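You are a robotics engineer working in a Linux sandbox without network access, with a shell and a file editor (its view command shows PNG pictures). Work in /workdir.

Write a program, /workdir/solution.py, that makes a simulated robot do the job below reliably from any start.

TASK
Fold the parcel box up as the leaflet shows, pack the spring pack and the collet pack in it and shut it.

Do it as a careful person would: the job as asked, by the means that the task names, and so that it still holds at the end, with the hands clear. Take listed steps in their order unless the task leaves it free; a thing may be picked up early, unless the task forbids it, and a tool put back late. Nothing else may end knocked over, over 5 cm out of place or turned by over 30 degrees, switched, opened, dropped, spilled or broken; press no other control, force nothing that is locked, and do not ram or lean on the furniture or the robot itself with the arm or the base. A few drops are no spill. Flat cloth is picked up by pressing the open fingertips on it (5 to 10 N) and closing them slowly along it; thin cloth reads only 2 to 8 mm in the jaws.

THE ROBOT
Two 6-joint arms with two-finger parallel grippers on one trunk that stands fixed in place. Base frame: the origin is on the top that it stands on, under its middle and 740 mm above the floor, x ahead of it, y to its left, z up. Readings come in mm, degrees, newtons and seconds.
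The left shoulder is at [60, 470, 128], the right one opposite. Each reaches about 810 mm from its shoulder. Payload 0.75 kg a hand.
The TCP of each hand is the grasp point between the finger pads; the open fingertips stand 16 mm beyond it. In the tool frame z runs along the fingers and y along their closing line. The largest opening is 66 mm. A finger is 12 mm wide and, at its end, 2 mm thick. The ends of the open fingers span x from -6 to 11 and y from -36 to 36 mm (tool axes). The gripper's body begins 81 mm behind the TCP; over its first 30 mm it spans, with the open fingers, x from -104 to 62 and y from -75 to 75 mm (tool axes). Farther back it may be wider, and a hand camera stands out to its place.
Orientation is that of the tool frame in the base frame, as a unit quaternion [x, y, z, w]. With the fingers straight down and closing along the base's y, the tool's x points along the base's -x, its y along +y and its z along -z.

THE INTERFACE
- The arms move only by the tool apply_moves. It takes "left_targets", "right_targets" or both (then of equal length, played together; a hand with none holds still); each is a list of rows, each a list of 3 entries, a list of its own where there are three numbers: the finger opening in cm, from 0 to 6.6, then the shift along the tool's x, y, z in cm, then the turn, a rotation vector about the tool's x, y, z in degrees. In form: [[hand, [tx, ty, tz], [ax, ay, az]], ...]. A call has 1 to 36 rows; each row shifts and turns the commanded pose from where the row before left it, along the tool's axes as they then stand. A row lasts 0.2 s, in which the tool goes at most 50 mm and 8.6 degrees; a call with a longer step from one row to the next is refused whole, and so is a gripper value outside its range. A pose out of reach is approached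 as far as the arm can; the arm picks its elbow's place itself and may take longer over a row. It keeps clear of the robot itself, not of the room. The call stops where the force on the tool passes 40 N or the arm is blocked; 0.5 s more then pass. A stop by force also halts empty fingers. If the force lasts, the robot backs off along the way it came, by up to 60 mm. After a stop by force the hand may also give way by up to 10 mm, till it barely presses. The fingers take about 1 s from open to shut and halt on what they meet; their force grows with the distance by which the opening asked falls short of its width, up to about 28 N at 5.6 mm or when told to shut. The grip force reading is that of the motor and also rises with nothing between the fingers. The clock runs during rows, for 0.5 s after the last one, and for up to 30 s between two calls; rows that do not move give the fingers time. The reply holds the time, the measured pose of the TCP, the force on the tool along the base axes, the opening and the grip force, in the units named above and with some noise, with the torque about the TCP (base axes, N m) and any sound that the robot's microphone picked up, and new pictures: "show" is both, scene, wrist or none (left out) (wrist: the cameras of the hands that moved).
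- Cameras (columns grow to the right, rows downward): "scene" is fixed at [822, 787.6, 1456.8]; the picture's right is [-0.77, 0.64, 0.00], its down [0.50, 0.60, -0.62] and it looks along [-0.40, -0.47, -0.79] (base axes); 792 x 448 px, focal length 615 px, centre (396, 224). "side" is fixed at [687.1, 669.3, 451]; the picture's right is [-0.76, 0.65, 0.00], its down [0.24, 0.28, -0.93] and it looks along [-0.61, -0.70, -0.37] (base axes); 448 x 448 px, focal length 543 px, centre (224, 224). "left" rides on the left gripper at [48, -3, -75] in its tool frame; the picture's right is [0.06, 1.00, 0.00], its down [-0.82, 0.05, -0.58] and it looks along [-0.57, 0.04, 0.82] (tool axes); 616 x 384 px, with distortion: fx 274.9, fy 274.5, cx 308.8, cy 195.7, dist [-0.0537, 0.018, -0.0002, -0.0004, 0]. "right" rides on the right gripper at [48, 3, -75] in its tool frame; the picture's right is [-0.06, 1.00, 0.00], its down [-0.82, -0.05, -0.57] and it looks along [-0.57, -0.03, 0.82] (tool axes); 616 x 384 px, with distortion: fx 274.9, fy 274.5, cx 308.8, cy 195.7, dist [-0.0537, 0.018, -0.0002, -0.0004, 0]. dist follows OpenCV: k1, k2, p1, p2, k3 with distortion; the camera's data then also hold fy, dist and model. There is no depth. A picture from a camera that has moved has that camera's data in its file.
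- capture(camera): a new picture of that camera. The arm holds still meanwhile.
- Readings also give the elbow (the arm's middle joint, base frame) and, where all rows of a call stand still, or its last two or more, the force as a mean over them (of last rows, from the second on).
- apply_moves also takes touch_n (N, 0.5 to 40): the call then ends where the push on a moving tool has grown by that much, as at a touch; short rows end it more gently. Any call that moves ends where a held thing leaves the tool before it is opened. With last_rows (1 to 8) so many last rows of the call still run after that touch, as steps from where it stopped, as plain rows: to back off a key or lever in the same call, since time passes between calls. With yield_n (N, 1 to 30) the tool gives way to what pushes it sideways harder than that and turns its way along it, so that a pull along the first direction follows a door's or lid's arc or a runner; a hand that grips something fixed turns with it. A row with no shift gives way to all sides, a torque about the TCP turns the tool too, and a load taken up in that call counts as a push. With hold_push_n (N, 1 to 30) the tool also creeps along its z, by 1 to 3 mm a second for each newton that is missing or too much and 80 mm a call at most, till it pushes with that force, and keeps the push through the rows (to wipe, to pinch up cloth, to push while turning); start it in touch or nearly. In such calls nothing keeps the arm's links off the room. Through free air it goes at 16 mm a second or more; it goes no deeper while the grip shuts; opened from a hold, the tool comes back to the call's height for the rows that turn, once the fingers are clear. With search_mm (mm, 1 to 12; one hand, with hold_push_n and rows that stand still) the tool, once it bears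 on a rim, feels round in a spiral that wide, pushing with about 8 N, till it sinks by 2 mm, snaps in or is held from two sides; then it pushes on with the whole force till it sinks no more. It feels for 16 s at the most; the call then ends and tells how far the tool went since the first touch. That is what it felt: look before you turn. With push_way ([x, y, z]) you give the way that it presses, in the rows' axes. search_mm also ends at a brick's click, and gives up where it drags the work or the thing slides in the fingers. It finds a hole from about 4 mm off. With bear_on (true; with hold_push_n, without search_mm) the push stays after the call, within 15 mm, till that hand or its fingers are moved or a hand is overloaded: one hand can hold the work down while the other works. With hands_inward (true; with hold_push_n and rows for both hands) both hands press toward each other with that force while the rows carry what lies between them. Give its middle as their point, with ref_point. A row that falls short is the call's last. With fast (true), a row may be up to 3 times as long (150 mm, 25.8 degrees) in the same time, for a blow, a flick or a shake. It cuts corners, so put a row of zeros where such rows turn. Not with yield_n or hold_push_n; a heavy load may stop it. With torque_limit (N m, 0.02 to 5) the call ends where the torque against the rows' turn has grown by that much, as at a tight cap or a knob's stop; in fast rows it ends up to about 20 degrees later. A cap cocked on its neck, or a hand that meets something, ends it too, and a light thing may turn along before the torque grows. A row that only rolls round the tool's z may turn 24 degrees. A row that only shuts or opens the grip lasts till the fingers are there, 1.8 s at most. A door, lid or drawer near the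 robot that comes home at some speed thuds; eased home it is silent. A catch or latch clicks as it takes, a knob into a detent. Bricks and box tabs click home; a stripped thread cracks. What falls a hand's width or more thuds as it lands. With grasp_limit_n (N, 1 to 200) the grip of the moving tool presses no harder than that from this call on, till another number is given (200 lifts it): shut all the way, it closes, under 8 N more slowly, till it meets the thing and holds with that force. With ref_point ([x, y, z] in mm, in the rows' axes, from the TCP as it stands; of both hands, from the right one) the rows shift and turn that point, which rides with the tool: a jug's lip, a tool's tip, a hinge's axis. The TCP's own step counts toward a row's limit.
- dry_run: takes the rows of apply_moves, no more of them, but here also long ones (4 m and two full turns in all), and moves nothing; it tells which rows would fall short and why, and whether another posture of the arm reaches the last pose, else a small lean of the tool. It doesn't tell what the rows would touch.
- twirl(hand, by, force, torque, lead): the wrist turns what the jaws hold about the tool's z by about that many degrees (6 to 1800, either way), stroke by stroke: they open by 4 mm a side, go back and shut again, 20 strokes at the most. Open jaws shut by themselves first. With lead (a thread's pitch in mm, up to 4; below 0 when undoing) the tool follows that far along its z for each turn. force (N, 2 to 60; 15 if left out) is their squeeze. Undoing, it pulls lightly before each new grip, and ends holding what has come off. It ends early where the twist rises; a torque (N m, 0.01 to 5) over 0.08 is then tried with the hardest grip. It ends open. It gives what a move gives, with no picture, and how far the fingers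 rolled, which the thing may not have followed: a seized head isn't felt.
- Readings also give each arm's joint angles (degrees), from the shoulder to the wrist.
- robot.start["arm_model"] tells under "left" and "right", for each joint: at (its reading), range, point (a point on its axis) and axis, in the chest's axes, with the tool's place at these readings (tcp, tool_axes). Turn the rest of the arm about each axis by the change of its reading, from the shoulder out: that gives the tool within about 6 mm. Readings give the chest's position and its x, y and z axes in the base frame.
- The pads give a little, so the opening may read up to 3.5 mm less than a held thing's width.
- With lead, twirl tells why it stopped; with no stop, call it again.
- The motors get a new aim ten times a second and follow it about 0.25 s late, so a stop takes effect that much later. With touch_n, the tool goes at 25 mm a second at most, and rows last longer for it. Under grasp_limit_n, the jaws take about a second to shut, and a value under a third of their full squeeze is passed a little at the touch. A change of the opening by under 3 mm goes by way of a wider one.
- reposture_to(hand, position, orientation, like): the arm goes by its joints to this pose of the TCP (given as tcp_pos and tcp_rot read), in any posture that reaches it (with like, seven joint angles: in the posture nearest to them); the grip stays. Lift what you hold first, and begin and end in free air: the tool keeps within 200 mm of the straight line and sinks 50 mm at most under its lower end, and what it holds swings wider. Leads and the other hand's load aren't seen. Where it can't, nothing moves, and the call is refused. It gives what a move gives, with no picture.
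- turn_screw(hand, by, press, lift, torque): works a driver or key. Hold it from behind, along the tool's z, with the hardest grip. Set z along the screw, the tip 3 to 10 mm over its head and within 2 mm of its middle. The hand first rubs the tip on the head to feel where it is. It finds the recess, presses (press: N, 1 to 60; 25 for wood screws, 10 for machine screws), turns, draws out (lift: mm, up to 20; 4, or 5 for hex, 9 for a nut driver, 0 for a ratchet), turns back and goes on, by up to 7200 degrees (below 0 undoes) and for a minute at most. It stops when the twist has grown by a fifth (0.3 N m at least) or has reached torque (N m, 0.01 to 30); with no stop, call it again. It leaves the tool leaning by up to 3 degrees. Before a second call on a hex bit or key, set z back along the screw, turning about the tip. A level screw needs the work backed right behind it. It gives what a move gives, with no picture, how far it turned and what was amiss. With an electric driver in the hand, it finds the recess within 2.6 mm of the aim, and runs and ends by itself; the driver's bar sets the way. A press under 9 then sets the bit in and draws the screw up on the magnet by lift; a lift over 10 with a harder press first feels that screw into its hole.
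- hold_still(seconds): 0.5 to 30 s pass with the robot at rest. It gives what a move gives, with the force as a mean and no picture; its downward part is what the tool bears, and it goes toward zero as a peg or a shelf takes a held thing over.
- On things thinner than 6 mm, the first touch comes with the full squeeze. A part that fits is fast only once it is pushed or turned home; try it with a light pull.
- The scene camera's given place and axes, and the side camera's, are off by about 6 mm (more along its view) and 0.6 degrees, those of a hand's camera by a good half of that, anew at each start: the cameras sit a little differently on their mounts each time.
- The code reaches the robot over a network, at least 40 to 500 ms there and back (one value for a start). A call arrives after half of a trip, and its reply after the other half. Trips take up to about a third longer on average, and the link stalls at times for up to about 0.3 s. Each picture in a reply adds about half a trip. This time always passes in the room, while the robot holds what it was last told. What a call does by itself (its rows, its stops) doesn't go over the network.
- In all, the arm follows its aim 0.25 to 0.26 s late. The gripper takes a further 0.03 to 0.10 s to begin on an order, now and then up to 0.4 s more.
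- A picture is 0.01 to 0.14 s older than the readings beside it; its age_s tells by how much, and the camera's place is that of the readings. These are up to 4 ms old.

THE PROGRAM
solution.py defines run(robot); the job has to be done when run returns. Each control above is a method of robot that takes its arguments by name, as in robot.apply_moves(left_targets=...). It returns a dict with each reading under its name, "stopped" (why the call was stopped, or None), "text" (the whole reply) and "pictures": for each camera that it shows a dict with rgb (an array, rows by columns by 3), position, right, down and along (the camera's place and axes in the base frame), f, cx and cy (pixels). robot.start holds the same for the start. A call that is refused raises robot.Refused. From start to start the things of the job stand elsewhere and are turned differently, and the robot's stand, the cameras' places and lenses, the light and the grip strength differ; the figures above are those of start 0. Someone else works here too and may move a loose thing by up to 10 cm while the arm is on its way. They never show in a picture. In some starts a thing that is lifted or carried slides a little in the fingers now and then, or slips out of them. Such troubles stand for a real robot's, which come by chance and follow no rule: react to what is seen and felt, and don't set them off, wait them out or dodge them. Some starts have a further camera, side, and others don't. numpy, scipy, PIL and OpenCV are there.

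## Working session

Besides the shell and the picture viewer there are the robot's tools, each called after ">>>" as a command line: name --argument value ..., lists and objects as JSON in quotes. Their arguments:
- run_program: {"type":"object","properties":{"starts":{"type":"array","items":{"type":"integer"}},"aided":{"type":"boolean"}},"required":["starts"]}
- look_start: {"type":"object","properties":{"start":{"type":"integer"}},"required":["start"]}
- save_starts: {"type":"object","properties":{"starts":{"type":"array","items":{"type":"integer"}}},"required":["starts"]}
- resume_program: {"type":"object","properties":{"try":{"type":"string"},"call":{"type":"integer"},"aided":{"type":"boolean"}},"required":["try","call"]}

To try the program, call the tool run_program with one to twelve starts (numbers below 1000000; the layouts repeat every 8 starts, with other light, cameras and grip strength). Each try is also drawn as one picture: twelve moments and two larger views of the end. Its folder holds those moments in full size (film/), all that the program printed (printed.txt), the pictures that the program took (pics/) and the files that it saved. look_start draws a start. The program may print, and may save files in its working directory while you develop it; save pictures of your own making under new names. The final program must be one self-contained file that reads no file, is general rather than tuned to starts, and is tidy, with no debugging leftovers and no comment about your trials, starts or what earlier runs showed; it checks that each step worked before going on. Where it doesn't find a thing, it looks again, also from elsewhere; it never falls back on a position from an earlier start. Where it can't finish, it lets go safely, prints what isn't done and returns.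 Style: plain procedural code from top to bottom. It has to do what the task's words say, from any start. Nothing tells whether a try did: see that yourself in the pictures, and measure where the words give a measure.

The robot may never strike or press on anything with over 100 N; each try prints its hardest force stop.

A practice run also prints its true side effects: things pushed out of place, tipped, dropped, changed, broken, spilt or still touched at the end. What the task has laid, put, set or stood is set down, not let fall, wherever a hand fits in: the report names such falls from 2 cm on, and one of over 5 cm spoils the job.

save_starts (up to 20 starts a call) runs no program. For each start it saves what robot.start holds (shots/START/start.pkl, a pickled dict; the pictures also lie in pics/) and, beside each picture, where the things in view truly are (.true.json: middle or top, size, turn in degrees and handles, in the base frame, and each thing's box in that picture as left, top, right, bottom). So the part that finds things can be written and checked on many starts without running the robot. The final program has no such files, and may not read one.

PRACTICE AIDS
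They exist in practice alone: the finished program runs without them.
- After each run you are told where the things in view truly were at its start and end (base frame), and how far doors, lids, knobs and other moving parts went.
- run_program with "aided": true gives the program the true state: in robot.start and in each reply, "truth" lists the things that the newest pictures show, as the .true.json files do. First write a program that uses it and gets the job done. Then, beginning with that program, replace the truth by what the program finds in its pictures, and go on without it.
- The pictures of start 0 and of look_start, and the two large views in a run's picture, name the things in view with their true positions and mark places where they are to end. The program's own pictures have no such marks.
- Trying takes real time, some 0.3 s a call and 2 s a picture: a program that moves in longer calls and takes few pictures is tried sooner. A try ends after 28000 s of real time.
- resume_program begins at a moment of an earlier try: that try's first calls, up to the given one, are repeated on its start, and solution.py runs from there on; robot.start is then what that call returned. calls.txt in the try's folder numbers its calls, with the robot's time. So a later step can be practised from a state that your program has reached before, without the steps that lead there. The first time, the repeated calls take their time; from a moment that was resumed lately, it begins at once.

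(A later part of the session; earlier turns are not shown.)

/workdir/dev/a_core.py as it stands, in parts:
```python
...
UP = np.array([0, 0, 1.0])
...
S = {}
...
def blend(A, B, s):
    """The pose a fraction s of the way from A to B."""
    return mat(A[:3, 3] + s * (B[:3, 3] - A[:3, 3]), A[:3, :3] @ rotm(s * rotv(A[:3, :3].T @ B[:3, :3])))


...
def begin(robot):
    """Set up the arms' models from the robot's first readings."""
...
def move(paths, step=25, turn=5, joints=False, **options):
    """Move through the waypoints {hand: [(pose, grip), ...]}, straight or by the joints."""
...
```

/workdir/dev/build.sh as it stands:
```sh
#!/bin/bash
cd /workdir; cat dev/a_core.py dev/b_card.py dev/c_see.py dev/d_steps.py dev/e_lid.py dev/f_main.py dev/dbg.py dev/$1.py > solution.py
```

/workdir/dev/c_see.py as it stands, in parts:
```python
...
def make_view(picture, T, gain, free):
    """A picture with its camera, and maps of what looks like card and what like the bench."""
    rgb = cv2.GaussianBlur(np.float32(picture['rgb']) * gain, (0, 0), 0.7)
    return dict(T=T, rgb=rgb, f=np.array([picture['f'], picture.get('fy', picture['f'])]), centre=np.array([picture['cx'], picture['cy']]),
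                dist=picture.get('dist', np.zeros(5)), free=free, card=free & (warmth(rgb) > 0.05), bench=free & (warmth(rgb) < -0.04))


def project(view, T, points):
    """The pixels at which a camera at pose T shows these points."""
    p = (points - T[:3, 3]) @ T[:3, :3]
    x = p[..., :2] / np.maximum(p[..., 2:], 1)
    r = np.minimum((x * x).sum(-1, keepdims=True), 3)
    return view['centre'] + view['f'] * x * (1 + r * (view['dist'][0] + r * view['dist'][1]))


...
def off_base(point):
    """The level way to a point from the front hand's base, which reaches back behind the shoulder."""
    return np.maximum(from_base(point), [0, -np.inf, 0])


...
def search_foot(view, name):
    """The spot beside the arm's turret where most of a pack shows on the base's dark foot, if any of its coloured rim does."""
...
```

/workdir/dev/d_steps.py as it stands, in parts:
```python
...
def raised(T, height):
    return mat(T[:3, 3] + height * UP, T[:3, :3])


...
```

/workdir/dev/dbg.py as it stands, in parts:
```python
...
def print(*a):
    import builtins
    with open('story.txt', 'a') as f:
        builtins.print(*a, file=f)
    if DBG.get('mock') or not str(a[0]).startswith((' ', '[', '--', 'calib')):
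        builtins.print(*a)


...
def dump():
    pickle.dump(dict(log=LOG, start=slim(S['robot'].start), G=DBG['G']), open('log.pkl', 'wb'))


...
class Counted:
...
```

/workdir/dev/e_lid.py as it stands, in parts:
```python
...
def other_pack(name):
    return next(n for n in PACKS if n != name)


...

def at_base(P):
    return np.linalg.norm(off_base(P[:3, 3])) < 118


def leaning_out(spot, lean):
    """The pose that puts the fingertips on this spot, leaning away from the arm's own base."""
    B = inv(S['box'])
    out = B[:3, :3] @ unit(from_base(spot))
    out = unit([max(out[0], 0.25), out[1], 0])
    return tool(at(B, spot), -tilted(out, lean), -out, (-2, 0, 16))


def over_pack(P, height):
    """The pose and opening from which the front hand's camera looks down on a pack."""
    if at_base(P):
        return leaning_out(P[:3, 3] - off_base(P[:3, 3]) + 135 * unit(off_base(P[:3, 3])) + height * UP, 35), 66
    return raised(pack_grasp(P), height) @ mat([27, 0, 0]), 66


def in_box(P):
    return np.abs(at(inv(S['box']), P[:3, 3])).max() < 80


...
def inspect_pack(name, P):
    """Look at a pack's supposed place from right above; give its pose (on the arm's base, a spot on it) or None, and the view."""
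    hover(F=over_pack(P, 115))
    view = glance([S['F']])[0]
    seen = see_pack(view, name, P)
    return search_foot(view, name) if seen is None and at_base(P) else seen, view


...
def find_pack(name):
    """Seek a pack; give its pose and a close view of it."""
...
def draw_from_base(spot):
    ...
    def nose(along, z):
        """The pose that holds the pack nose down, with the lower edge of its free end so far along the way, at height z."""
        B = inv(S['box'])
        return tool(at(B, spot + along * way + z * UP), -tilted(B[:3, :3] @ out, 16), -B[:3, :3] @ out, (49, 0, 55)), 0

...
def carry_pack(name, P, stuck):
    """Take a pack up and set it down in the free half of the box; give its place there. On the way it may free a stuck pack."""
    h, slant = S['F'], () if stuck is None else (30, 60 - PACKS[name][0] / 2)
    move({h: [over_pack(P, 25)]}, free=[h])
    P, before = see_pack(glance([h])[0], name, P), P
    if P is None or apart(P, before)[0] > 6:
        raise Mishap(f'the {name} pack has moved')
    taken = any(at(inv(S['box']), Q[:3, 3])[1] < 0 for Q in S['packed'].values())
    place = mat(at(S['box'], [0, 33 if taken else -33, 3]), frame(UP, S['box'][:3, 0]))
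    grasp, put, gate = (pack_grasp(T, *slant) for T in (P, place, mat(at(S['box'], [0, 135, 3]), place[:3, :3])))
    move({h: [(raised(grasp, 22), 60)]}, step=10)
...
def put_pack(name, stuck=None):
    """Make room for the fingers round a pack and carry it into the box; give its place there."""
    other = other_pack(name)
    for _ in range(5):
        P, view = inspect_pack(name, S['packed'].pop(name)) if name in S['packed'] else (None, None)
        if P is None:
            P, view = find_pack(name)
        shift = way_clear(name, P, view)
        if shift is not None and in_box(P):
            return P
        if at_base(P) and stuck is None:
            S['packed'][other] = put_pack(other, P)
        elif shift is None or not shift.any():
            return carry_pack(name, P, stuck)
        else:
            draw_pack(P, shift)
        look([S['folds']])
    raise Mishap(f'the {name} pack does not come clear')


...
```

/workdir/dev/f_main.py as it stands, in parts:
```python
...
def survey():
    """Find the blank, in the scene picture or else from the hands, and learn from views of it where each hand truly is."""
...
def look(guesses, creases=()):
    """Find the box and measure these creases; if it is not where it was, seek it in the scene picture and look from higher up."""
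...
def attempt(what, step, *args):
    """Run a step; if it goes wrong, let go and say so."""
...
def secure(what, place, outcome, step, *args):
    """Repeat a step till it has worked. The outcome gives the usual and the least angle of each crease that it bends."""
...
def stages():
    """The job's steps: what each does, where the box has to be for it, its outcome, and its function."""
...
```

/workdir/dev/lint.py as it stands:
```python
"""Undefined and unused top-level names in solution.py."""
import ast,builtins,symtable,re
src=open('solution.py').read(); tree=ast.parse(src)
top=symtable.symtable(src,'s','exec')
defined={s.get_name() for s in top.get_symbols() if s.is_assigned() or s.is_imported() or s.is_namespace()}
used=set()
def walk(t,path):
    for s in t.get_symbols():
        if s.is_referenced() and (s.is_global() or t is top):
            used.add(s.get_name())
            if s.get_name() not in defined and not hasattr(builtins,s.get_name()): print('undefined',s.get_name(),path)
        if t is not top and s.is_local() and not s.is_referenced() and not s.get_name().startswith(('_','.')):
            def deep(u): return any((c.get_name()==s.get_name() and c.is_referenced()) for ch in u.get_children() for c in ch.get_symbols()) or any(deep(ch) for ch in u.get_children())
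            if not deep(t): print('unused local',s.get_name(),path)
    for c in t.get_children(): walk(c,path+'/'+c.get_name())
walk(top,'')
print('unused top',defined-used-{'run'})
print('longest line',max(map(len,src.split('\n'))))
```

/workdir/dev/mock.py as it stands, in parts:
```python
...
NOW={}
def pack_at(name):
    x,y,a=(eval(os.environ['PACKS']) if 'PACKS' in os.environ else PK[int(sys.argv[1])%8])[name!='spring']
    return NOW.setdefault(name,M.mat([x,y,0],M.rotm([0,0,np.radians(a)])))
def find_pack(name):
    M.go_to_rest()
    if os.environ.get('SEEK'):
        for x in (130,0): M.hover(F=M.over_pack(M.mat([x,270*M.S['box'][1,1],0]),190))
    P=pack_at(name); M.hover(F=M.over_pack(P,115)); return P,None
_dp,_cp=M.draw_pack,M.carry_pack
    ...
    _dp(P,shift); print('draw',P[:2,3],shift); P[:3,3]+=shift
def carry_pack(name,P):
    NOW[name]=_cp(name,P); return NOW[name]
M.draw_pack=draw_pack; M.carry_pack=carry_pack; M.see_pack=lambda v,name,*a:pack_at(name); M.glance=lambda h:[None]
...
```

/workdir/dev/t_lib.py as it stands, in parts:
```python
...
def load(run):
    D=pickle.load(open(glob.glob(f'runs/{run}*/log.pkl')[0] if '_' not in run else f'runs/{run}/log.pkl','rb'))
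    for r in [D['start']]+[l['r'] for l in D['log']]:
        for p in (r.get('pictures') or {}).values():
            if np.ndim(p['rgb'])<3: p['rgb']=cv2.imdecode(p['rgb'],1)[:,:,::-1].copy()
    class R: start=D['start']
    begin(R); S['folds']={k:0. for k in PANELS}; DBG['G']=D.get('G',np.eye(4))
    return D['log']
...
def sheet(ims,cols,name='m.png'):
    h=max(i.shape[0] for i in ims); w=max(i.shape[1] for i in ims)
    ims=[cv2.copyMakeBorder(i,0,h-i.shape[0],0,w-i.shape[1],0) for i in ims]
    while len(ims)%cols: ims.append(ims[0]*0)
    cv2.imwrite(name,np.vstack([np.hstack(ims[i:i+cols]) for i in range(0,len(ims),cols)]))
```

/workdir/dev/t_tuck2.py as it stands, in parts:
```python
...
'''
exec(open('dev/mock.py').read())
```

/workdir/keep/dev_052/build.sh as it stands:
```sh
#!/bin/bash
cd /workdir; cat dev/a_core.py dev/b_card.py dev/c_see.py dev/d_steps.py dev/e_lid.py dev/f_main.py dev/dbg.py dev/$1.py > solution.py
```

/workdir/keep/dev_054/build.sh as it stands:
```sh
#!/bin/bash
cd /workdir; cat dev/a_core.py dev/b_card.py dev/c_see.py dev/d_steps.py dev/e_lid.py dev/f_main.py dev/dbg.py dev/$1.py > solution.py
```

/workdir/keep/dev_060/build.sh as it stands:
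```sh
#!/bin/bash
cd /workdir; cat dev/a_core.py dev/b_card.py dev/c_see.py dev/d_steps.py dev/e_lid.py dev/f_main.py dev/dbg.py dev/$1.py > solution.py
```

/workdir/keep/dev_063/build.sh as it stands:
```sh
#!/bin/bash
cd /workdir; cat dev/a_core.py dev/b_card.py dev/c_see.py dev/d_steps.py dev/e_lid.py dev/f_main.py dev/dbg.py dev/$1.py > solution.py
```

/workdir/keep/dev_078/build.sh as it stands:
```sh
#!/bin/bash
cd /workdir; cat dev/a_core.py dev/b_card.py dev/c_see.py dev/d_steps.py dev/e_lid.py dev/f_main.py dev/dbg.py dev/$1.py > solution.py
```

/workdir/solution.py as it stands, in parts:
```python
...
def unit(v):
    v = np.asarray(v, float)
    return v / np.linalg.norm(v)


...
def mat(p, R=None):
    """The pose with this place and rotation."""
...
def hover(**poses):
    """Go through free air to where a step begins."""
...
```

```bash
cd /workdir; sed -i 's/(49, 0, 55)/(52, 0, 50)/' dev/e_lid.py; grep -n "PACKS =" dev/*.py | head; python3 - <<'E'
import re
s=open('dev/e_lid.py').read()
s=s.replace("""        if shift is not None and in_box(P):
            return P
        if at_base(P) and stuck is None:
            S['packed'][other] = put_pack(other, P)
        elif shift is None or not shift.any():
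""","""        if in_box(P) and stuck is None and shift is not None:
            return P
        if at_base(P) and stuck is None:
            S['packed'][other] = put_pack(other, P)
        elif shift is None or not shift.any() or in_box(P):
""")
open('dev/e_lid.py','w').write(s)
E
dev/build.sh exp10; python3 dev/lint.py; cat dev/t_base.py; cat dev/t_b75.py; grep -n "pack\|clear" runs/078_start75/story.txt | head -40; grep -n "pack\|clear" runs/062_start53/story.txt | head -30;  grep -n "pack\|clear" runs/055_start103/story.txt | head -30
```

```text
dev/b_card.py:32:PACKS = dict(spring=(110, 2, 0), collet=(75, 0, 2))  # length, strongest and weakest colour channel; each is 45 wide and 18 high
unused local start /play
unused local sense /make_rims
unused local way /make_rims
unused local box /all_panels
unused local folds /all_panels
unused local uv /colours
unused local used /fit_edges
unused local offsets /fit_edges
unused local poses /fit_edges/offsets
unused local creases /fit_state
unused local views /locate
unused local box /locate
unused local creases /locate
unused local shift /locate
unused local arms /calibrate/misses
unused local B /calibrate/misses
unused local inset /search_pack/along_sides
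unused local ends /search_pack/along_sides
unused local sides /search_pack/along_sides
unused local name /bend_over
unused local along /bend_over
unused local x /bend_over
unused local r /bend_over
unused local drag /slide_blank
unused local push /raise_front
unused local pinch /raise_back
unused local name /likely_places
unused local size /way_clear
unused local n /survey
unused local views /survey
unused local mirror /true_state
unused local things /looked
unused local things /edge
unused local put /fault
undefined DROPS /fault
unused local L /tips
unused local m /tips
undefined BLOB /run
unused top set()
longest line 300
import sys; sys.path.insert(0,'dev')
from t_lib import *
L=load('083_start2')
ims=[]
ls=[l for l in L if 'left' in (l['r'].get('pictures') or {})][8:10]
o=np.array([60,470.,0])
for l in ls:
    p=l['r']['pictures']['left']; v=make_view(p,l['left']['cam'],np.float32(1.8),np.ones((384,616),bool))
    print(v['T'][:3,3]-o)
    for z in (10,):
        g=np.stack(np.meshgrid(np.arange(-220,140,.5),np.arange(100,-180,-.5),[z]),-1)[:,:,0]+o
        im=np.uint8(np.clip(cv2.remap(v['rgb'],np.float32(project(v,v['T'],g)),None,cv2.INTER_LINEAR),0,255))[:,:,::-1].copy()
        for r in (50,75,100,125): cv2.circle(im,(440,200),2*r,(0,255,255),1)
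        for y in (-50,): cv2.line(im,(0,200-2*y),(720,200-2*y),(0,0,255),1)
        ims.append(im)
for l in [l for l in L if l['tag'] in ('press13','push46') and 'left' in l['r']['pictures']]: ims.append(l['r']['pictures']['left']['rgb'][::-1,::-1,::-1])
sheet(ims,2)
import sys; sys.path.insert(0,'dev')
from t_lib import *
L=load('078_start75')
ims=[]
for i in range(290,296):
    for k,p in (L[i]['r'].get('pictures') or {}).items():
        print(i,k)
        if k=='left' : ims.append(p['rgb'][::-1,::-1,::-1])
        if k=='scene': ims.append(cv2.resize(p['rgb'][180:372,380:688,::-1],None,fx=2,fy=2,interpolation=cv2.INTER_CUBIC))
sheet(ims,2)
79:-- 14 packing the spring pack 275
80:  [280] spring clear 0.20 [ 58.5 312.9   0. ] 25 (array([ 58.8, 312.8,   9. ]), -155.0, 0)
81:  [282] spring clear 1.06 [ 57.4 312.3   0. ] 25 (array([ 58.8, 312.8,   9. ]), -155.0, 0)
82:  [282] collet clear 0.59 [190.6 321.6   0. ] 38 (array([191.8, 321.6,   9. ]), -144.0, 0)
84:  [294] spring clear 0.61 [ 59.1 410.1   0. ] 18 (array([ 58.9, 410.8,   9. ]), -161.0, 0)
85:  [294] collet clear 0.06 [113.  501.6   0. ] 28 (array([191.8, 321.6,   9. ]), -144.0, 0)
86:Trouble with packing the spring pack: the spring pack lies out of reach, under the arm's base.
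87:    in fill_box:1279 put_pack:1266 draw_from_base:1219
89:  [309] spring clear 0.61 [ 58.7 410.3   0. ] 20 (array([ 58.9, 410.8,   9. ]), -161.0, 0)
90:  [309] collet clear 0.06 [111.7 498.6   0. ] 30 (array([191.8, 321.6,   9. ]), -144.0, 0)
91:Trouble with packing the spring pack: the spring pack lies out of reach, under the arm's base.
92:    in fill_box:1279 put_pack:1266 draw_from_base:1219
94:  [324] spring clear 0.61 [ 59.5 409.8   0. ] 18 (array([ 58.9, 410.8,   9. ]), -161.0, 0)
95:  [324] collet clear 0.06 [111.7 498.9   0. ] 28 (array([191.8, 321.6,   9. ]), -144.0, 0)
96:Trouble with packing the spring pack: the spring pack lies out of reach, under the arm's base.
97:    in fill_box:1279 put_pack:1266 draw_from_base:1219
99:  [339] spring clear 0.61 [ 59. 410.   0.] 20 (array([ 58.9, 410.8,   9. ]), -161.0, 0)
100:  [339] collet clear 0.06 [112.4 497.    0. ] 28 (array([191.8, 321.6,   9. ]), -144.0, 0)
101:Trouble with packing the spring pack: the spring pack lies out of reach, under the arm's base.
102:    in fill_box:1279 put_pack:1266 draw_from_base:1219
104:  [354] spring clear 0.61 [ 58.9 410.4   0. ] 20 (array([ 58.9, 410.8,   9. ]), -161.0, 0)
105:  [354] collet clear 0.06 [113.1 496.5   0. ] 30 (array([191.8, 321.6,   9. ]), -144.0, 0)
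106:Trouble with packing the spring pack: the spring pack lies out of reach, under the arm's base.
107:    in fill_box:1279 put_pack:1266 draw_from_base:1219
109:STUCK packing the spring pack keeps going wrong
1:-- 14 packing the spring pack 298
2:  [5] spring clear 0.80 [ -1.5 328.4   0. ] 150 (array([ -1.5, 328.2,   9. ]), 149.0, 0)
3:  [5] collet clear 0.06 [-14.7 477.1   0. ] 32 (array([183.5, 342.4,   9. ]), -164.0, 0)
5:  [17] spring clear 0.64 [ 47.4 397.6   0. ] 142 (array([ 46.4, 397.3,   9. ]), 143.0, 0)
6:  [17] collet clear 0.06 [-15.3 481.8   0. ] 15 (array([183.5, 342.4,   9. ]), -164.0, 0)
11:  [29] spring clear 1.13 [ 51.2 340.8   0. ] 142 (array([ 52.5, 340.3,   9. ]), 142.0, 0)
12:  [29] collet clear 0.06 [-15.3 473.1   0. ] 15 (array([183.5, 342.4,   9. ]), -164.0, 0)
14:  [41] spring clear 0.90 [ 51.4 251.3   0. ] 142 (array([ 51.6, 250.3,   9. ]), 142.0, 0)
15:  [41] collet clear 0.06 [ 44.5 400.6   0. ] 50 (array([183.5, 342.4,   9. ]), -164.0, 0)
16:  [43] spring clear 0.87 [ 50.4 252.1   0. ] 142 (array([ 51.6, 250.3,   9. ]), 142.0, 0)
18:  [53] spring clear 1.06 [227.1  30.9   3. ] 0 (array([227.8,  30.4,  12. ]), 180.0, 0)
3:-- 13 the spring pack 11
4:  [14] spring clear 0.93 [ 266.8 -289.2    0. ] 165 (array([ 267.5, -289.3,    9. ]), -15.0, 0)
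6:  [21] spring clear 0.96 [156.7  42.5   3. ] 178 (array([157.4,  42.7,  12. ]), -3.0, 0)
8:-- 14 the collet pack 25
9:  [27] collet clear 0.93 [  31.7 -337.3    0. ] 23 (array([  32.5, -337.3,    9. ]), 22.0, 0)
10:  [34] collet clear 0.00 None None (array([  23.5, -435.3,    9. ]), 16.0, 0)
11:Trouble with the collet pack: the collet pack is not where it was drawn to.
12:    in put_pack:1078
14:Trouble with the collet pack: the collet pack is not to be seen.
15:    in put_pack:1074 find_pack:1050
17:Trouble with the collet pack: the collet pack is not to be seen.
18:    in put_pack:1074 find_pack:1050
20:Trouble with the collet pack: the collet pack is not to be seen.
21:    in put_pack:1074 find_pack:1050
23:STUCK the collet pack keeps going wrong
```

```bash
cd /workdir; cat > dev/t_foot.py <<'E'
import sys; sys.path.insert(0,'dev')
from t_lib import *
ims=[]
def test(run,idx,h,name):
    L=load(run); S['F']=h; S['box']=L[idx[0]]['box']
    for i in idx:
        l=L[i]; p=(l['r'].get('pictures') or {}).get(h)
        if p is None: print(i,'no pic'); continue
        v=make_view(p,l[h]['cam'],l[h]['gain'],np.ones((384,616),bool))
        S['foot']=[]
        P=search_foot(v,name)
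        print(run,i,name,None if P is None else P[:2,3].round(),' '.join(f'{a}/{b}/{c}' for a,b,c in S['foot'][::2]))
        im=np.uint8(np.clip(v['rgb'][:,:,::-1],0,255)).copy()
        if P is not None: cv2.circle(im,tuple(np.int32(project(v,v['T'],P[:3,3]+18*UP))),5,(0,255,255),2)
        ims.append(im[::-1,::-1])
test('078_start75',[293],'left','spring')
test('078_start75',[293],'left','collet')
L=load('083_start2'); k=[i for i,l in enumerate(L) if 'left' in (l['r'].get('pictures') or {})][8:10]
test('083_start2',k,'left','spring')
test('062_start53',[16],'left','spring')
test('055_start103',[33],'right','collet')
sheet(ims,2)
E
python3 dev/t_foot.py
```

```text
078_start75 293 spring [ 36. 394.] 0.17/45/182 0.38/79/185 0.62/177/172 0.73/230/155 0.69/322/143 0.53/312/98 0.36/274/54 0.3/245/60 0.34/254/66 0.26/177/73 0.13/86/75 0.0/0/75 0.0/0/74 0.0/0/70
078_start75 293 collet None 0.0/0/182 0.0/0/185 0.0/0/172 0.0/0/155 0.0/0/143 0.0/0/98 0.0/0/54 0.0/0/60 0.0/0/66 0.0/0/73 0.0/0/75 0.0/0/75 0.0/0/74 0.0/0/70
083_start2 12 spring None 0.0/0/38 0.0/0/39 0.0/0/41 0.0/0/38 0.0/0/26 0.0/0/24 0.0/0/23 0.0/0/22 0.0/0/23 0.0/0/27 0.0/0/78 0.0/0/81 0.0/0/81 0.0/0/73
083_start2 14 spring None 0.0/0/38 0.0/0/36 0.0/0/35 0.0/0/35 0.0/0/36 0.0/0/38 0.0/0/40 0.0/0/53 0.0/0/66 0.0/0/79 0.0/0/81 0.0/0/80 0.0/0/77 0.0/0/72
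062_start53 16 spring [ 67. 394.] 0.03/25/35 0.19/127/44 0.45/220/140 0.7/230/159 0.85/151/186 0.91/45/203 0.9/98/197 0.6/124/151 0.24/110/75 0.0/0/75 0.0/0/75 0.0/0/74 0.0/0/73 0.0/0/71
055_start103 33 collet None 0.0/0/0 0.0/0/0 0.0/0/0 0.0/0/25 0.0/0/31 0.0/0/48 0.0/0/56 0.0/0/63 0.0/0/62 0.0/0/60 0.0/0/57 0.0/0/56 0.0/0/55 0.0/0/53
```

View /workdir/m.png

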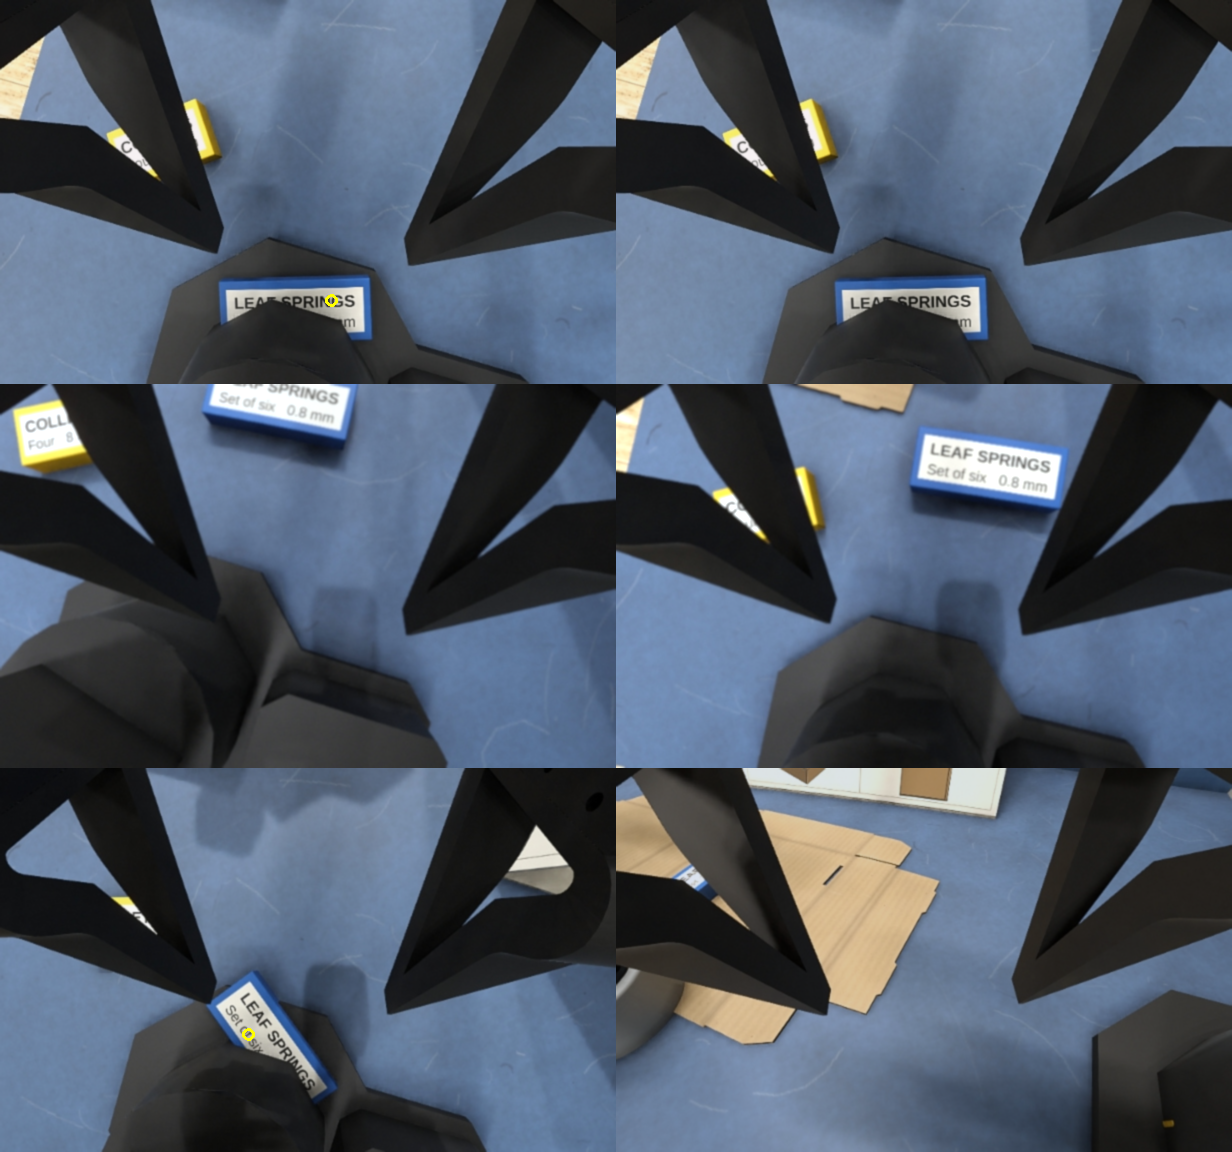

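```bash
cd /workdir; python3 - <<'E'
s=open('dev/e_lid.py').read()
s=s.replace("""def at_base(P):
    return np.linalg.norm(off_base(P[:3, 3])) < 118
""","""def at_base(P, within=118):
    return np.linalg.norm(off_base(P[:3, 3])) < within
""")
s=s.replace("""    return search_foot(view, name) if seen is None and at_base(P) else seen, view
""","""    hidden = at_base(P) if seen is None else at_base(seen, 80)
    return search_foot(view, name) if hidden else seen, view
""")
open('dev/e_lid.py','w').write(s)
s=open('dev/mock.py').read()
s=s.replace("""def carry_pack(name,P):
    NOW[name]=_cp(name,P); return NOW[name]""","""def carry_pack(name,P,stuck):
    NOW[name]=_cp(name,P,stuck)
    if stuck is not None: NOW[M.other_pack(name)][:3,3]+=70*M.unit(M.off_base(stuck[:3,3])); print('freed',NOW[M.other_pack(name)][:2,3])
    return NOW[name]
M.search_foot=lambda v,name:M.mat(pack_at(name)[:3,3]-M.off_base(pack_at(name)[:3,3])+76*M.unit(M.off_base(pack_at(name)[:3,3])))""")
s=s.replace("P=pack_at(name); M.hover(F=M.over_pack(P,115)); return P,None","return M.inspect_pack(name,pack_at(name))")
open('dev/mock.py','w').write(s)
E
dev/build.sh exp10; echo "ONLY=list(range(16))" >> solution.py
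for p in "3 ((59,410,18),(200,322,-144))" "5 ((9,409,151),(189,345,-164))" "5 ((47,397,142),(189,345,-164))"; do set -- $p; echo == $p; PACKS="$2" FROM=14 python3 dev/mock.py $1 2>&1 | tail -22; done; echo == 7;  PACKS="((270,-292,-15),(24,-400,22))" FROM=14 python3 dev/mock.py 7 2>&1 | tail -22
```

```text
== 3 ((59,410,18),(200,322,-144))
   seat 0.0 46
-- 1 the near side wall 0
   set 46.4 -0.0 46
   seat 0.0 46
-- 2 an ear 0
-- 3 an ear 0
-- 4 an ear 0
-- 5 an ear 0
-- 6 the crease of the inner wall 0
-- 7 the front wall 0
-- 8 the inner wall 0
-- 9 the tabs 0
-- 10 the back wall 0
-- 11 a wing 0
-- 12 a wing 0
-- 13 the flap 0
-- 14 packing the spring pack 0
freed [ 59. 340.]
draw [ 59. 340.] [  0 -90   0]
-- 15 packing the collet pack 0
DONE
calls 45 time 115
== 5 ((9,409,151),(189,345,-164))
-- 1 the near side wall 0
   set 46.4 -0.0 46
   seat 0.0 46
-- 2 an ear 0
-- 3 an ear 0
-- 4 an ear 0
-- 5 an ear 0
-- 6 the crease of the inner wall 0
-- 7 the front wall 0
-- 8 the inner wall 0
-- 9 the tabs 0
-- 10 the back wall 0
-- 11 a wing 0
-- 12 a wing 0
-- 13 the flap 0
-- 14 packing the spring pack 0
draw [189. 345.] [ 36 -18   0]
freed [  9. 339.]
draw [  9. 339.] [ 12 -84   0]
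-- 15 packing the collet pack 0
DONE
calls 53 time 130
== 5 ((47,397,142),(189,345,-164))
-- 1 the near side wall 0
   set 46.4 -0.0 46
   seat 0.0 46
-- 2 an ear 0
-- 3 an ear 0
-- 4 an ear 0
-- 5 an ear 0
-- 6 the crease of the inner wall 0
-- 7 the front wall 0
-- 8 the inner wall 0
-- 9 the tabs 0
-- 10 the back wall 0
-- 11 a wing 0
-- 12 a wing 0
-- 13 the flap 0
-- 14 packing the spring pack 0
draw [189. 345.] [ 36 -18   0]
freed [ 47. 327.]
draw [ 47. 327.] [-24 -72   0]
-- 15 packing the collet pack 0
DONE
calls 53 time 128
== 7
-- 6 the crease of the inner wall 0
-- 7 the front wall 0
-- 8 the inner wall 0
-- 9 the tabs 0
-- 10 the back wall 0
-- 11 a wing 0
-- 12 a wing 0
-- 13 the flap 0
-- 14 packing the spring pack 0
-- 15 packing the collet pack 0
19 carry_pack:1286 r.big-leaflet=10
20 carry_pack:1287 r.big-leaflet=2
21 carry_pack:1288 r.big-leaflet=2
22 carry_pack:1294 r.big-leaflet=11
29 carry_pack:1300 r.big-leaflet=11
30 carry_pack:1301 r.big-leaflet=2
31 carry_pack:1303 r.big-leaflet=2
32 carry_pack:1304 r.big-leaflet=9
freed [  24. -330.]
draw [  24. -330.] [ 0 78  0]
DONE
calls 55 time 125
```

```bash
cd /workdir; sed -i 's/(52, 0, 50)/(55, 0, 46)/; s/else (30, 60 - PACKS/else (25, 60 - PACKS/; s/@ out, 16), -B/@ out, 15), -B/' dev/e_lid.py; dev/build.sh exp10; echo "ONLY=list(range(16))" >> solution.py;  PACKS="((270,-292,-15),(24,-400,22))" FROM=14 python3 dev/mock.py 7 2>&1 | tail -12; dev/build.sh exp10; echo "ONLY=[14,15]" >> solution.py
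```

```text
-- 14 packing the spring pack 0
-- 15 packing the collet pack 0
19 carry_pack:1286 r.big-leaflet=22
20 carry_pack:1287 r.big-leaflet=14
21 carry_pack:1288 r.big-leaflet=14
30 carry_pack:1301 r.big-leaflet=14
31 carry_pack:1303 r.big-leaflet=14
32 carry_pack:1304 r.big-leaflet=21
freed [  24. -330.]
draw [  24. -330.] [ 0 78  0]
DONE
calls 55 time 125
```

>>> run_program --starts '[75,93,53]' --aided true

```text
start 75: the program ran to its end; ended at 208 s after 84 calls; force stops 0; side effects: none; picture: runs/084_start75/film.png
truly, at the start (base frame, mm): parcel box middle [211.0, -2.0, 2.0], turned 173.0 degrees; spring pack middle [67.0, 313.0, 9.0], turned -155.0 degrees; parcel box inside top [210.0, -4.0, 3.0], turned 173.0 degrees; collet pack middle [200.0, 322.0, 9.0], turned -144.0 degrees; parcel box left lid wing middle [287.0, -258.0, 2.0], turned to 0.0 degrees (shut 90.0, open 0.0); parcel box lid flap middle [166.0, -354.0, 2.0], turned to 0.0 degrees (shut 90.0, open 0.0); parcel box inner wall middle [234.0, 179.0, 2.0], turned to -0.0 degrees (shut 90.0, open 0.0); parcel box lid middle [180.0, -241.0, 2.0], turned to 0.0 degrees (shut 90.0, open 0.0); parcel box wall top middle [230.0, 150.0, 2.0], turned to -0.0 degrees (shut 90.0, open 0.0); parcel box left back ear middle [312.0, -138.0, 2.0], turned to 0.0 degrees (shut 90.0, open 0.0); parcel box front wall middle [226.0, 120.0, 2.0], turned to -0.0 degrees (shut 90.0, open 0.0); parcel box left front ear middle [343.0, 105.0, 2.0], turned to -0.0 degrees (shut 90.0, open 0.0); parcel box right front ear middle [109.0, 134.0, 2.0], turned to -0.0 degrees (shut 90.0, open 0.0); parcel box back wall middle [195.0, -124.0, 2.0], turned to -0.0 degrees (shut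 90.0, open 0.0); parcel box right lid wing middle [73.0, -231.0, 2.0], turned to 0.0 degrees (shut 90.0, open 0.0)
truly, at the end (base frame, mm): parcel box middle [211.0, -2.0, 2.0], turned 173.0 degrees; spring pack middle [209.0, -35.0, 12.0], turned 173.0 degrees; parcel box inside top [210.0, -4.0, 3.0], turned 173.0 degrees; collet pack middle [215.0, 31.0, 12.0], turned 174.0 degrees; parcel box inner wall middle [234.0, 179.0, 2.0], turned to -0.0 degrees (shut 90.0, open 0.0); parcel box wall top middle [230.0, 150.0, 2.0], turned to -0.0 degrees (shut 90.0, open 0.0); parcel box lid middle [180.0, -241.0, 2.0], turned to -0.0 degrees (shut 90.0, open 0.0); parcel box front wall middle [226.0, 120.0, 2.0], turned to 0.0 degrees (shut 90.0, open 0.0); parcel box back wall middle [195.0, -124.0, 2.0], turned to 0.0 degrees (shut 90.0, open 0.0); parcel box left lid wing middle [287.0, -258.0, 2.0], turned to 0.0 degrees (shut 90.0, open 0.0); parcel box left front ear middle [343.0, 105.0, 2.0], turned to -0.0 degrees (shut 90.0, open 0.0); parcel box left back ear middle [312.0, -138.0, 2.0], turned to 0.0 degrees (shut 90.0, open 0.0); parcel box right lid wing middle [73.0, -231.0, 2.0], turned to 0.0 degrees (shut 90.0, open 0.0); parcel box right front ear middle [109.0, 134.0, 2.0], turned to 0.0 degrees (shut 90.0, open 0.0); parcel box right back ear middle [78.0, -109.0, 2.0], turned to 0.0 degrees (shut 90.0, open 0.0); parcel box lid flap middle [166.0, -354.0, 2.0], turned to -0.0 degrees (shut 90.0, open 0.0)
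truly, parts that move: parcel box left lid wing turns from 90 (shut) to 0 (open) degrees: 0 at the start, 0 to 0 on the way, 0 at the end; parcel box lid flap turns from 90 (shut) to 0 (open) degrees: 0 at the start, 0 to 0 on the way, -0 at the end; parcel box inner wall turns from 90 (shut) to 0 (open) degrees: -0 at the start, -0 to -0 on the way, -0 at the end; parcel box lid turns from 90 (shut) to 0 (open) degrees: 0 at the start, 0 to 0 on the way, -0 at the end; parcel box wall top turns from 90 (shut) to 0 (open) degrees: -0 at the start, -0 to -0 on the way, -0 at the end; parcel box left back ear turns from 90 (shut) to 0 (open) degrees: 0 at the start, 0 to 0 on the way, 0 at the end; parcel box front wall turns from 90 (shut) to 0 (open) degrees: -0 at the start, -0 to -0 on the way, 0 at the end; parcel box left front ear turns from 90 (shut) to 0 (open) degrees: -0 at the start, -0 to -0 on the way, -0 at the end
DONE

start 93: the program ran to its end; ended at 180 s after 75 calls; force stops 0; side effects: none; picture: runs/084_start93/film.png
truly, at the start (base frame, mm): parcel box middle [212.0, 14.0, 2.0], turned -169.0 degrees; spring pack middle [4.0, 331.0, 9.0], turned 149.0 degrees; parcel box inside top [212.0, 12.0, 3.0], turned -169.0 degrees; collet pack middle [189.0, 345.0, 9.0], turned -164.0 degrees; parcel box lid flap middle [280.0, -334.0, 2.0], turned to 0.0 degrees (shut 90.0, open 0.0); parcel box left lid wing middle [364.0, -206.0, 2.0], turned to 0.0 degrees (shut 90.0, open 0.0); parcel box lid middle [258.0, -223.0, 2.0], turned to 0.0 degrees (shut 90.0, open 0.0); parcel box right lid wing middle [153.0, -247.0, 2.0], turned to 0.0 degrees (shut 90.0, open 0.0); parcel box left back ear middle [351.0, -84.0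, 2.0], turned to 0.0 degrees (shut 90.0, open 0.0); parcel box back wall middle [235.0, -107.0, 2.0], turned to -0.0 degrees (shut 90.0, open 0.0)
truly, at the end (base frame, mm): parcel box middle [212.0, 14.0, 2.0], turned -169.0 degrees; spring pack middle [218.0, -19.0, 12.0], turned -170.0 degrees; parcel box inside top [212.0, 12.0, 3.0], turned -169.0 degrees; collet pack middle [206.0, 45.0, 12.0], turned -170.0 degrees; parcel box inner wall middle [177.0, 193.0, 2.0], turned to -0.0 degrees (shut 90.0, open 0.0); parcel box wall top middle [182.0, 164.0, 2.0], turned to -0.0 degrees (shut 90.0, open 0.0); parcel box lid middle [258.0, -223.0, 2.0], turned to -0.0 degrees (shut 90.0, open 0.0); parcel box front wall middle [188.0, 135.0, 2.0], turned to 0.0 degrees (shut 90.0, open 0.0); parcel box back wall middle [235.0, -107.0, 2.0], turned to 0.0 degrees (shut 90.0, open 0.0); parcel box left lid wing middle [364.0, -206.0, 2.0], turned to -0.0 degrees (shut 90.0, open 0.0); parcel box left front ear middle [304.0, 157.0, 2.0], turned to 0.0 degrees (shut 90.0, open 0.0); parcel box left back ear middle [351.0, -84.0, 2.0], turned to 0.0 degrees (shut 90.0, open 0.0); parcel box right lid wing middle [153.0, -247.0, 2.0], turned to 0.0 degrees (shut 90.0, open 0.0); parcel box right front ear middle [72.0, 111.0, 2.0], turned to 0.0 degrees (shut 90.0, open 0.0); parcel box right back ear middle [119.0, -129.0, 2.0], turned to 0.0 degrees (shut 90.0, open 0.0); parcel box lid flap middle [280.0, -334.0, 2.0], turned to 0.0 degrees (shut 90.0, open 0.0)
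truly, parts that move: parcel box lid flap turns from 90 (shut) to 0 (open) degrees: 0 at the start, 0 to 0 on the way, 0 at the end; parcel box left lid wing turns from 90 (shut) to 0 (open) degrees: 0 at the start, 0 to 0 on the way, -0 at the end; parcel box lid turns from 90 (shut) to 0 (open) degrees: 0 at the start, 0 to 0 on the way, -0 at the end; parcel box right lid wing turns from 90 (shut) to 0 (open) degrees: 0 at the start, 0 to 0 on the way, 0 at the end; parcel box left back ear turns from 90 (shut) to 0 (open) degrees: 0 at the start, 0 to 0 on the way, 0 at the end; parcel box back wall turns from 90 (shut) to 0 (open) degrees: -0 at the start, -0 to -0 on the way, 0 at the end; parcel box inner wall turns from 90 (shut) to 0 (open) degrees: -0 at the start, -0 to -0 on the way, -0 at the end; parcel box wall top turns from 90 (shut) to 0 (open) degrees: -0 at the start, -0 to -0 on the way, -0 at the end
DONE

start 53: the program ran to its end; ended at 193 s after 75 calls; force stops 0; side effects: none; picture: runs/084_start53/film.png
truly, at the start (base frame, mm): parcel box middle [212.0, 14.0, 2.0], turned -169.0 degrees; spring pack middle [4.0, 331.0, 9.0], turned 149.0 degrees; parcel box inside top [212.0, 12.0, 3.0], turned -169.0 degrees; collet pack middle [189.0, 345.0, 9.0], turned -164.0 degrees; parcel box lid flap middle [280.0, -334.0, 2.0], turned to 0.0 degrees (shut 90.0, open 0.0); parcel box left lid wing middle [364.0, -206.0, 2.0], turned to 0.0 degrees (shut 90.0, open 0.0); parcel box lid middle [258.0, -223.0, 2.0], turned to 0.0 degrees (shut 90.0, open 0.0); parcel box right lid wing middle [153.0, -247.0, 2.0], turned to 0.0 degrees (shut 90.0, open 0.0); parcel box left front ear middle [304.0, 157.0, 2.0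], turned to -0.0 degrees (shut 90.0, open 0.0); parcel box left back ear middle [351.0, -84.0, 2.0], turned to 0.0 degrees (shut 90.0, open 0.0); parcel box inner wall middle [177.0, 193.0, 2.0], turned to -0.0 degrees (shut 90.0, open 0.0); parcel box back wall middle [235.0, -107.0, 2.0], turned to -0.0 degrees (shut 90.0, open 0.0)
truly, at the end (base frame, mm): parcel box middle [212.0, 14.0, 2.0], turned -169.0 degrees; spring pack middle [219.0, -18.0, 12.0], turned -170.0 degrees; parcel box inside top [212.0, 12.0, 3.0], turned -169.0 degrees; collet pack middle [205.0, 45.0, 12.0], turned -168.0 degrees; parcel box inner wall middle [177.0, 193.0, 2.0], turned to -0.0 degrees (shut 90.0, open 0.0); parcel box lid middle [258.0, -223.0, 2.0], turned to -0.0 degrees (shut 90.0, open 0.0); parcel box wall top middle [182.0, 164.0, 2.0], turned to -0.0 degrees (shut 90.0, open 0.0); parcel box back wall middle [235.0, -107.0, 2.0], turned to 0.0 degrees (shut 90.0, open 0.0); parcel box front wall middle [188.0, 135.0, 2.0], turned to 0.0 degrees (shut 90.0, open 0.0); parcel box left lid wing middle [364.0, -206.0, 2.0], turned to -0.0 degrees (shut 90.0, open 0.0); parcel box left back ear middle [351.0, -84.0, 2.0], turned to 0.0 degrees (shut 90.0, open 0.0); parcel box left front ear middle [304.0, 157.0, 2.0], turned to 0.0 degrees (shut 90.0, open 0.0); parcel box right lid wing middle [153.0, -247.0, 2.0], turned to 0.0 degrees (shut 90.0, open 0.0); parcel box right back ear middle [119.0, -129.0, 2.0], turned to 0.0 degrees (shut 90.0, open 0.0); parcel box right front ear middle [72.0, 111.0, 2.0], turned to -0.0 degrees (shut 90.0, open 0.0); parcel box lid flap middle [280.0, -334.0, 2.0], turned to 0.0 degrees (shut 90.0, open 0.0)
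truly, parts that move: parcel box lid flap turns from 90 (shut) to 0 (open) degrees: 0 at the start, 0 to 0 on the way, 0 at the end; parcel box left lid wing turns from 90 (shut) to 0 (open) degrees: 0 at the start, 0 to 0 on the way, -0 at the end; parcel box lid turns from 90 (shut) to 0 (open) degrees: 0 at the start, 0 to 0 on the way, -0 at the end; parcel box right lid wing turns from 90 (shut) to 0 (open) degrees: 0 at the start, 0 to 0 on the way, 0 at the end; parcel box left front ear turns from 90 (shut) to 0 (open) degrees: -0 at the start, -0 to -0 on the way, 0 at the end; parcel box left back ear turns from 90 (shut) to 0 (open) degrees: 0 at the start, 0 to 0 on the way, 0 at the end; parcel box inner wall turns from 90 (shut) to 0 (open) degrees: -0 at the start, -0 to -0 on the way, -0 at the end; parcel box back wall turns from 90 (shut) to 0 (open) degrees: -0 at the start, -0 to -0 on the way, 0 at the end
DONE
```

```bash
cd /workdir; for s in 75 93 53; do echo == $s; cat runs/084_start$s/story.txt | cut -c1-170; done
```

```text
== 75
calibrated 7 [202.4  -2.5] [-0.3  0.3  0.4  0.9  1.8  0.5] [-0.9 -0.5 -0.2  2.4  3.2 -1.9]
[11] t=43 look q0.57 [203.2  -2.3] err[0.8 0.3 0. ] moved[0. 0. 0.] |
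-- 14 packing the spring pack 11
  [16] spring clear 0.19 [ 57.8 312.4   0. ] 25 (array([ 58.8, 312.7,   9. ]), -155.0, 0)
  [18] spring clear 1.06 [ 57.8 312.4   0. ] 25 (array([ 58.8, 312.7,   9. ]), -155.0, 0)
  [18] collet clear 0.59 [189.7 322.4   0. ] 35 (array([191.8, 321.5,   9. ]), -144.0, 0)
[25] t=76 look q0.56 [202.8  -2.6] err[ 0.4 -0.1  0. ] moved[-0.8 -0.3 -0. ] |
  [30] spring clear 0.19 [ 58.7 252.8   0. ] 25 (array([ 58.7, 252.7,   9. ]), -155.0, 0)
  [35] spring clear 0.20 [ 57.5 252.3   0. ] 25 (array([ 58.7, 252.7,   9. ]), -155.0, 0)
  [37] spring clear 1.06 [ 57.5 252.3   0. ] 25 (array([ 58.7, 252.7,   9. ]), -155.0, 0)
  [37] collet clear 0.47 [189.1 321.5   0. ] 35 (array([191.8, 321.5,   9. ]), -144.0, 0)
  [39] spring clear 0.99 [ 56.4 251.7   0. ] 25 (array([ 58.7, 252.7,   9. ]), -155.0, 0)
      l at[-174.   235.2    3.7] off[ 0.5 -0.5  0.7] F[-0.2  0.4 11.1] g44.1
  [49] spring clear 1.01 [200.  -35.5   3. ] 172 (array([200.4, -35.5,  12. ]), 173.0, 0)
[51] t=131 look q0.56 [203.   -2.3] err[0.5 0.3 0. ] moved[-0.4  0.1 -0. ] |
-- 15 packing the collet pack 51
  [56] collet clear 1.06 [191.3 322.9   0. ] 38 (array([191.8, 321.5,   9. ]), -144.0, 0)
  [56] spring clear 0.03 [204.1 229.4   0. ] 132 (array([200.4, -35.5,  12. ]), 173.0, 0)
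[63] t=162 look q0.57 [203.1  -2.1] err[0.6 0.4 0. ] moved[-0.5 -0.3 -0. ] |
  [68] collet clear 0.87 [208.9 313.    0. ] 35 (array([208.8, 311.5,   9. ]), -144.0, 0)
  [68] spring clear 0.04 [124.4 334.8   0. ] 128 (array([200.4, -35.5,  12. ]), 173.0, 0)
  [70] collet clear 1.32 [208.6 311.3   0. ] 35 (array([208.8, 311.5,   9. ]), -144.0, 0)
      l at[-31.3 313.    2. ] off[ 0.1 -0.7 -1. ] F[-1.5  0.1  6.8] g44.5
  [80] collet clear 1.32 [207.2  30.6   3. ] 175 (array([206.5,  30.5,  12. ]), 174.0, 0)
  [82] spring clear 0.98 [198.7 -35.4   3. ] 172 (array([200.4, -35.5,  12. ]), 173.0, 0)
[84] t=208 look q0.57 [202.9  -2.5] err[0.5 0.1 0. ] moved[-0.6 -0.4 -0. ] |
DONE
== 93
calibrated 7 [206.2  11.4] [-0.1  0.5  0.1  0.5  1.3 -0.7] [ 0.6 -0.   0.4 -2.2  0.7 -3.9]
[11] t=43 look q0.49 [206.2  11.4] err[ 0.   0.  -0.1] moved[-0.  0.  0.] |
-- 14 packing the spring pack 11
  [16] spring clear 0.86 [ -1.6 328.3   0. ] 150 (array([ -1.7, 328.3,   9. ]), 149.0, 0)
  [16] collet clear 0.00 [-81.  431.2   0. ] 15 (array([183.3, 342.4,   9. ]), -164.0, 0)
[23] t=69 look q0.49 [206.3  11.3] err[ 0.1 -0.1 -0.1] moved[-0.  -0.   0.1] |
  [28] spring clear 0.98 [ 17.3 250.6   0. ] 150 (array([ 17.4, 250.3,   9. ]), 149.0, 0)
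  [28] collet clear 0.01 [136.3 167.8   0. ] 88 (array([183.3, 342.4,   9. ]), -164.0, 0)
  [30] spring clear 0.96 [ 16.3 251.2   0. ] 150 (array([ 17.4, 250.3,   9. ]), 149.0, 0)
      l at[-138.4  269.6    2.5] off[ 0.1 -0.3 -0.5] F[1.  0.7 9.5] g44.1
  [40] spring clear 1.13 [211.4 -21.3   3. ] 10 (array([212.6, -21.6,  12. ]), -170.0, 0)
[42] t=109 look q0.49 [206.3  11.2] err[ 0.  -0.2 -0.1] moved[-0.1  0.1  0.1] |
-- 15 packing the collet pack 42
  [47] collet clear 1.22 [183.2 342.7   0. ] 15 (array([183.3, 342.4,   9. ]), -164.0, 0)
  [47] spring clear 0.04 [103.4 321.5   0. ] 108 (array([212.6, -21.6,  12. ]), -170.0, 0)
[54] t=137 look q0.49 [206.3  11.4] err[ 0.1 -0.  -0. ] moved[-0.   0.2  0.1] |
  [59] collet clear 1.24 [211.1 314.1   0. ] 18 (array([212.3, 313.4,   9. ]), -164.0, 0)
  [59] spring clear 0.04 [118.1 334.6   0. ] 108 (array([212.6, -21.6,  12. ]), -170.0, 0)
  [61] collet clear 1.43 [211.4 312.9   0. ] 18 (array([212.3, 313.4,   9. ]), -164.0, 0)
      l at[ 64.5 293.    2.6] off[-1.1 -2.2 -0.4] F[-0.2  0.9  9.3] g44.1
  [71] collet clear 1.44 [200.   43.8   3. ] 10 (array([200.5,  42.4,  12. ]), -170.0, 0)
  [73] spring clear 1.14 [211.4 -21.3   3. ] 10 (array([212.6, -21.6,  12. ]), -170.0, 0)
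[75] t=180 look q0.49 [206.3  11.6] err[ 0.1  0.1 -0. ] moved[-0.1  0.   0. ] |
DONE
== 53
calibrated 7 [206.3  11.5] [-0.1  0.6  0.1  0.5  1.2 -0.8] [ 0.6 -0.   0.4 -2.2  0.7 -3.9]
[11] t=45 look q0.50 [206.3  11.5] err[-0. -0. -0.] moved[ 0. -0.  0.] |
-- 14 packing the spring pack 11
  [16] spring clear 0.74 [ -1.6 328.3   0. ] 150 (array([ -1.7, 328.3,   9. ]), 149.0, 0)
  [16] collet clear 0.00 [-33.2 467.    0. ] 58 (array([183.3, 342.5,   9. ]), -164.0, 0)
[23] t=72 look q0.50 [206.4  11.6] err[ 0.1  0.1 -0. ] moved[0. 0. 0.] |
  [28] spring clear 0.75 [ 16.2 249.2   0. ] 150 (array([ 17.4, 248.3,   9. ]), 149.0, 0)
  [28] collet clear 0.01 [136.5 168.9   0. ] 88 (array([183.3, 342.5,   9. ]), -164.0, 0)
  [30] spring clear 0.93 [ 15.1 249.8   0. ] 150 (array([ 17.4, 248.3,   9. ]), 149.0, 0)
      l at[-139.4  267.8    3.6] off[ 0.4 -0.8  0.6] F[ 0.4  0.5 11.5] g44.0
  [40] spring clear 1.09 [212.7 -20.8   3. ] 10 (array([213.7, -20.5,  12. ]), -170.0, 0)
[42] t=115 look q0.50 [206.3  11.3] err[-0.1 -0.2 -0. ] moved[-0.1 -0.1  0. ] |
-- 15 packing the collet pack 42
  [47] collet clear 1.12 [183.2 343.2   0. ] 18 (array([183.3, 342.5,   9. ]), -164.0, 0)
  [47] spring clear 0.04 [109.  324.2   0. ] 110 (array([213.7, -20.5,  12. ]), -170.0, 0)
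[54] t=146 look q0.50 [206.6  11.3] err[ 0.2 -0.3  0. ] moved[0.1 0.2 0. ] |
  [59] collet clear 0.98 [213.1 314.3   0. ] 15 (array([212.3, 313.5,   9. ]), -164.0, 0)
  [59] spring clear 0.04 [104.5 310.6   0. ] 115 (array([213.7, -20.5,  12. ]), -170.0, 0)
  [61] collet clear 1.28 [211.9 314.    0. ] 15 (array([212.3, 313.5,   9. ]), -164.0, 0)
      l at[ 66.8 296.9   2.9] off[ 0.3  0.6 -0.1] F[-1.   1.6  8.4] g44.2
  [71] collet clear 1.55 [199.   43.4   3. ] 12 (array([199.6,  42.5,  12. ]), -168.0, 0)
  [73] spring clear 1.09 [212.7 -20.8   3. ] 10 (array([213.7, -20.5,  12. ]), -170.0, 0)
[75] t=193 look q0.50 [206.5  11.4] err[ 0.1 -0.2 -0. ] moved[-0.2  0.3 -0. ] |
DONE
```

```bash
cd /workdir; cat > dev/exp25.py <<'E'


def shove(name):
    h = S['F']
    P, _ = find_pack(name)
    out = unit(off_base(P[:3, 3]))
    foot = P[:3, 3] - off_base(P[:3, 3])
    a, b = leaning_out(P[:3, 3] + 62 * out + 7 * UP, 35), leaning_out(foot + 116 * out + 7 * UP, 35)
    hover(F=(raised(a, 80), 24))
    move({h: [(raised(a, 20), 24)]}, free=[h])
    move({h: [(a, 24), (b, 24)]}, step=8)
    move({h: [(blend(b, a, 0.3), 24), (raised(blend(b, a, 0.3), 80), 24)]})


def run(robot):
    try:
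        begin(Counted(robot))
        survey()
        look([S['folds']])
        attempt('shove', shove, 'spring' if S['F'] == 'left' else 'collet')
        for i, (what, *step) in list(enumerate(stages()))[14:16]:
            print('--', i, what, S['robot'].n)
            secure(what, *step)
        print('DONE')
    except (Stuck, Mishap) as e:
        print('STUCK', e)
    finally:
        dump()
E
dev/build.sh exp25
```

```text
(no output)
```

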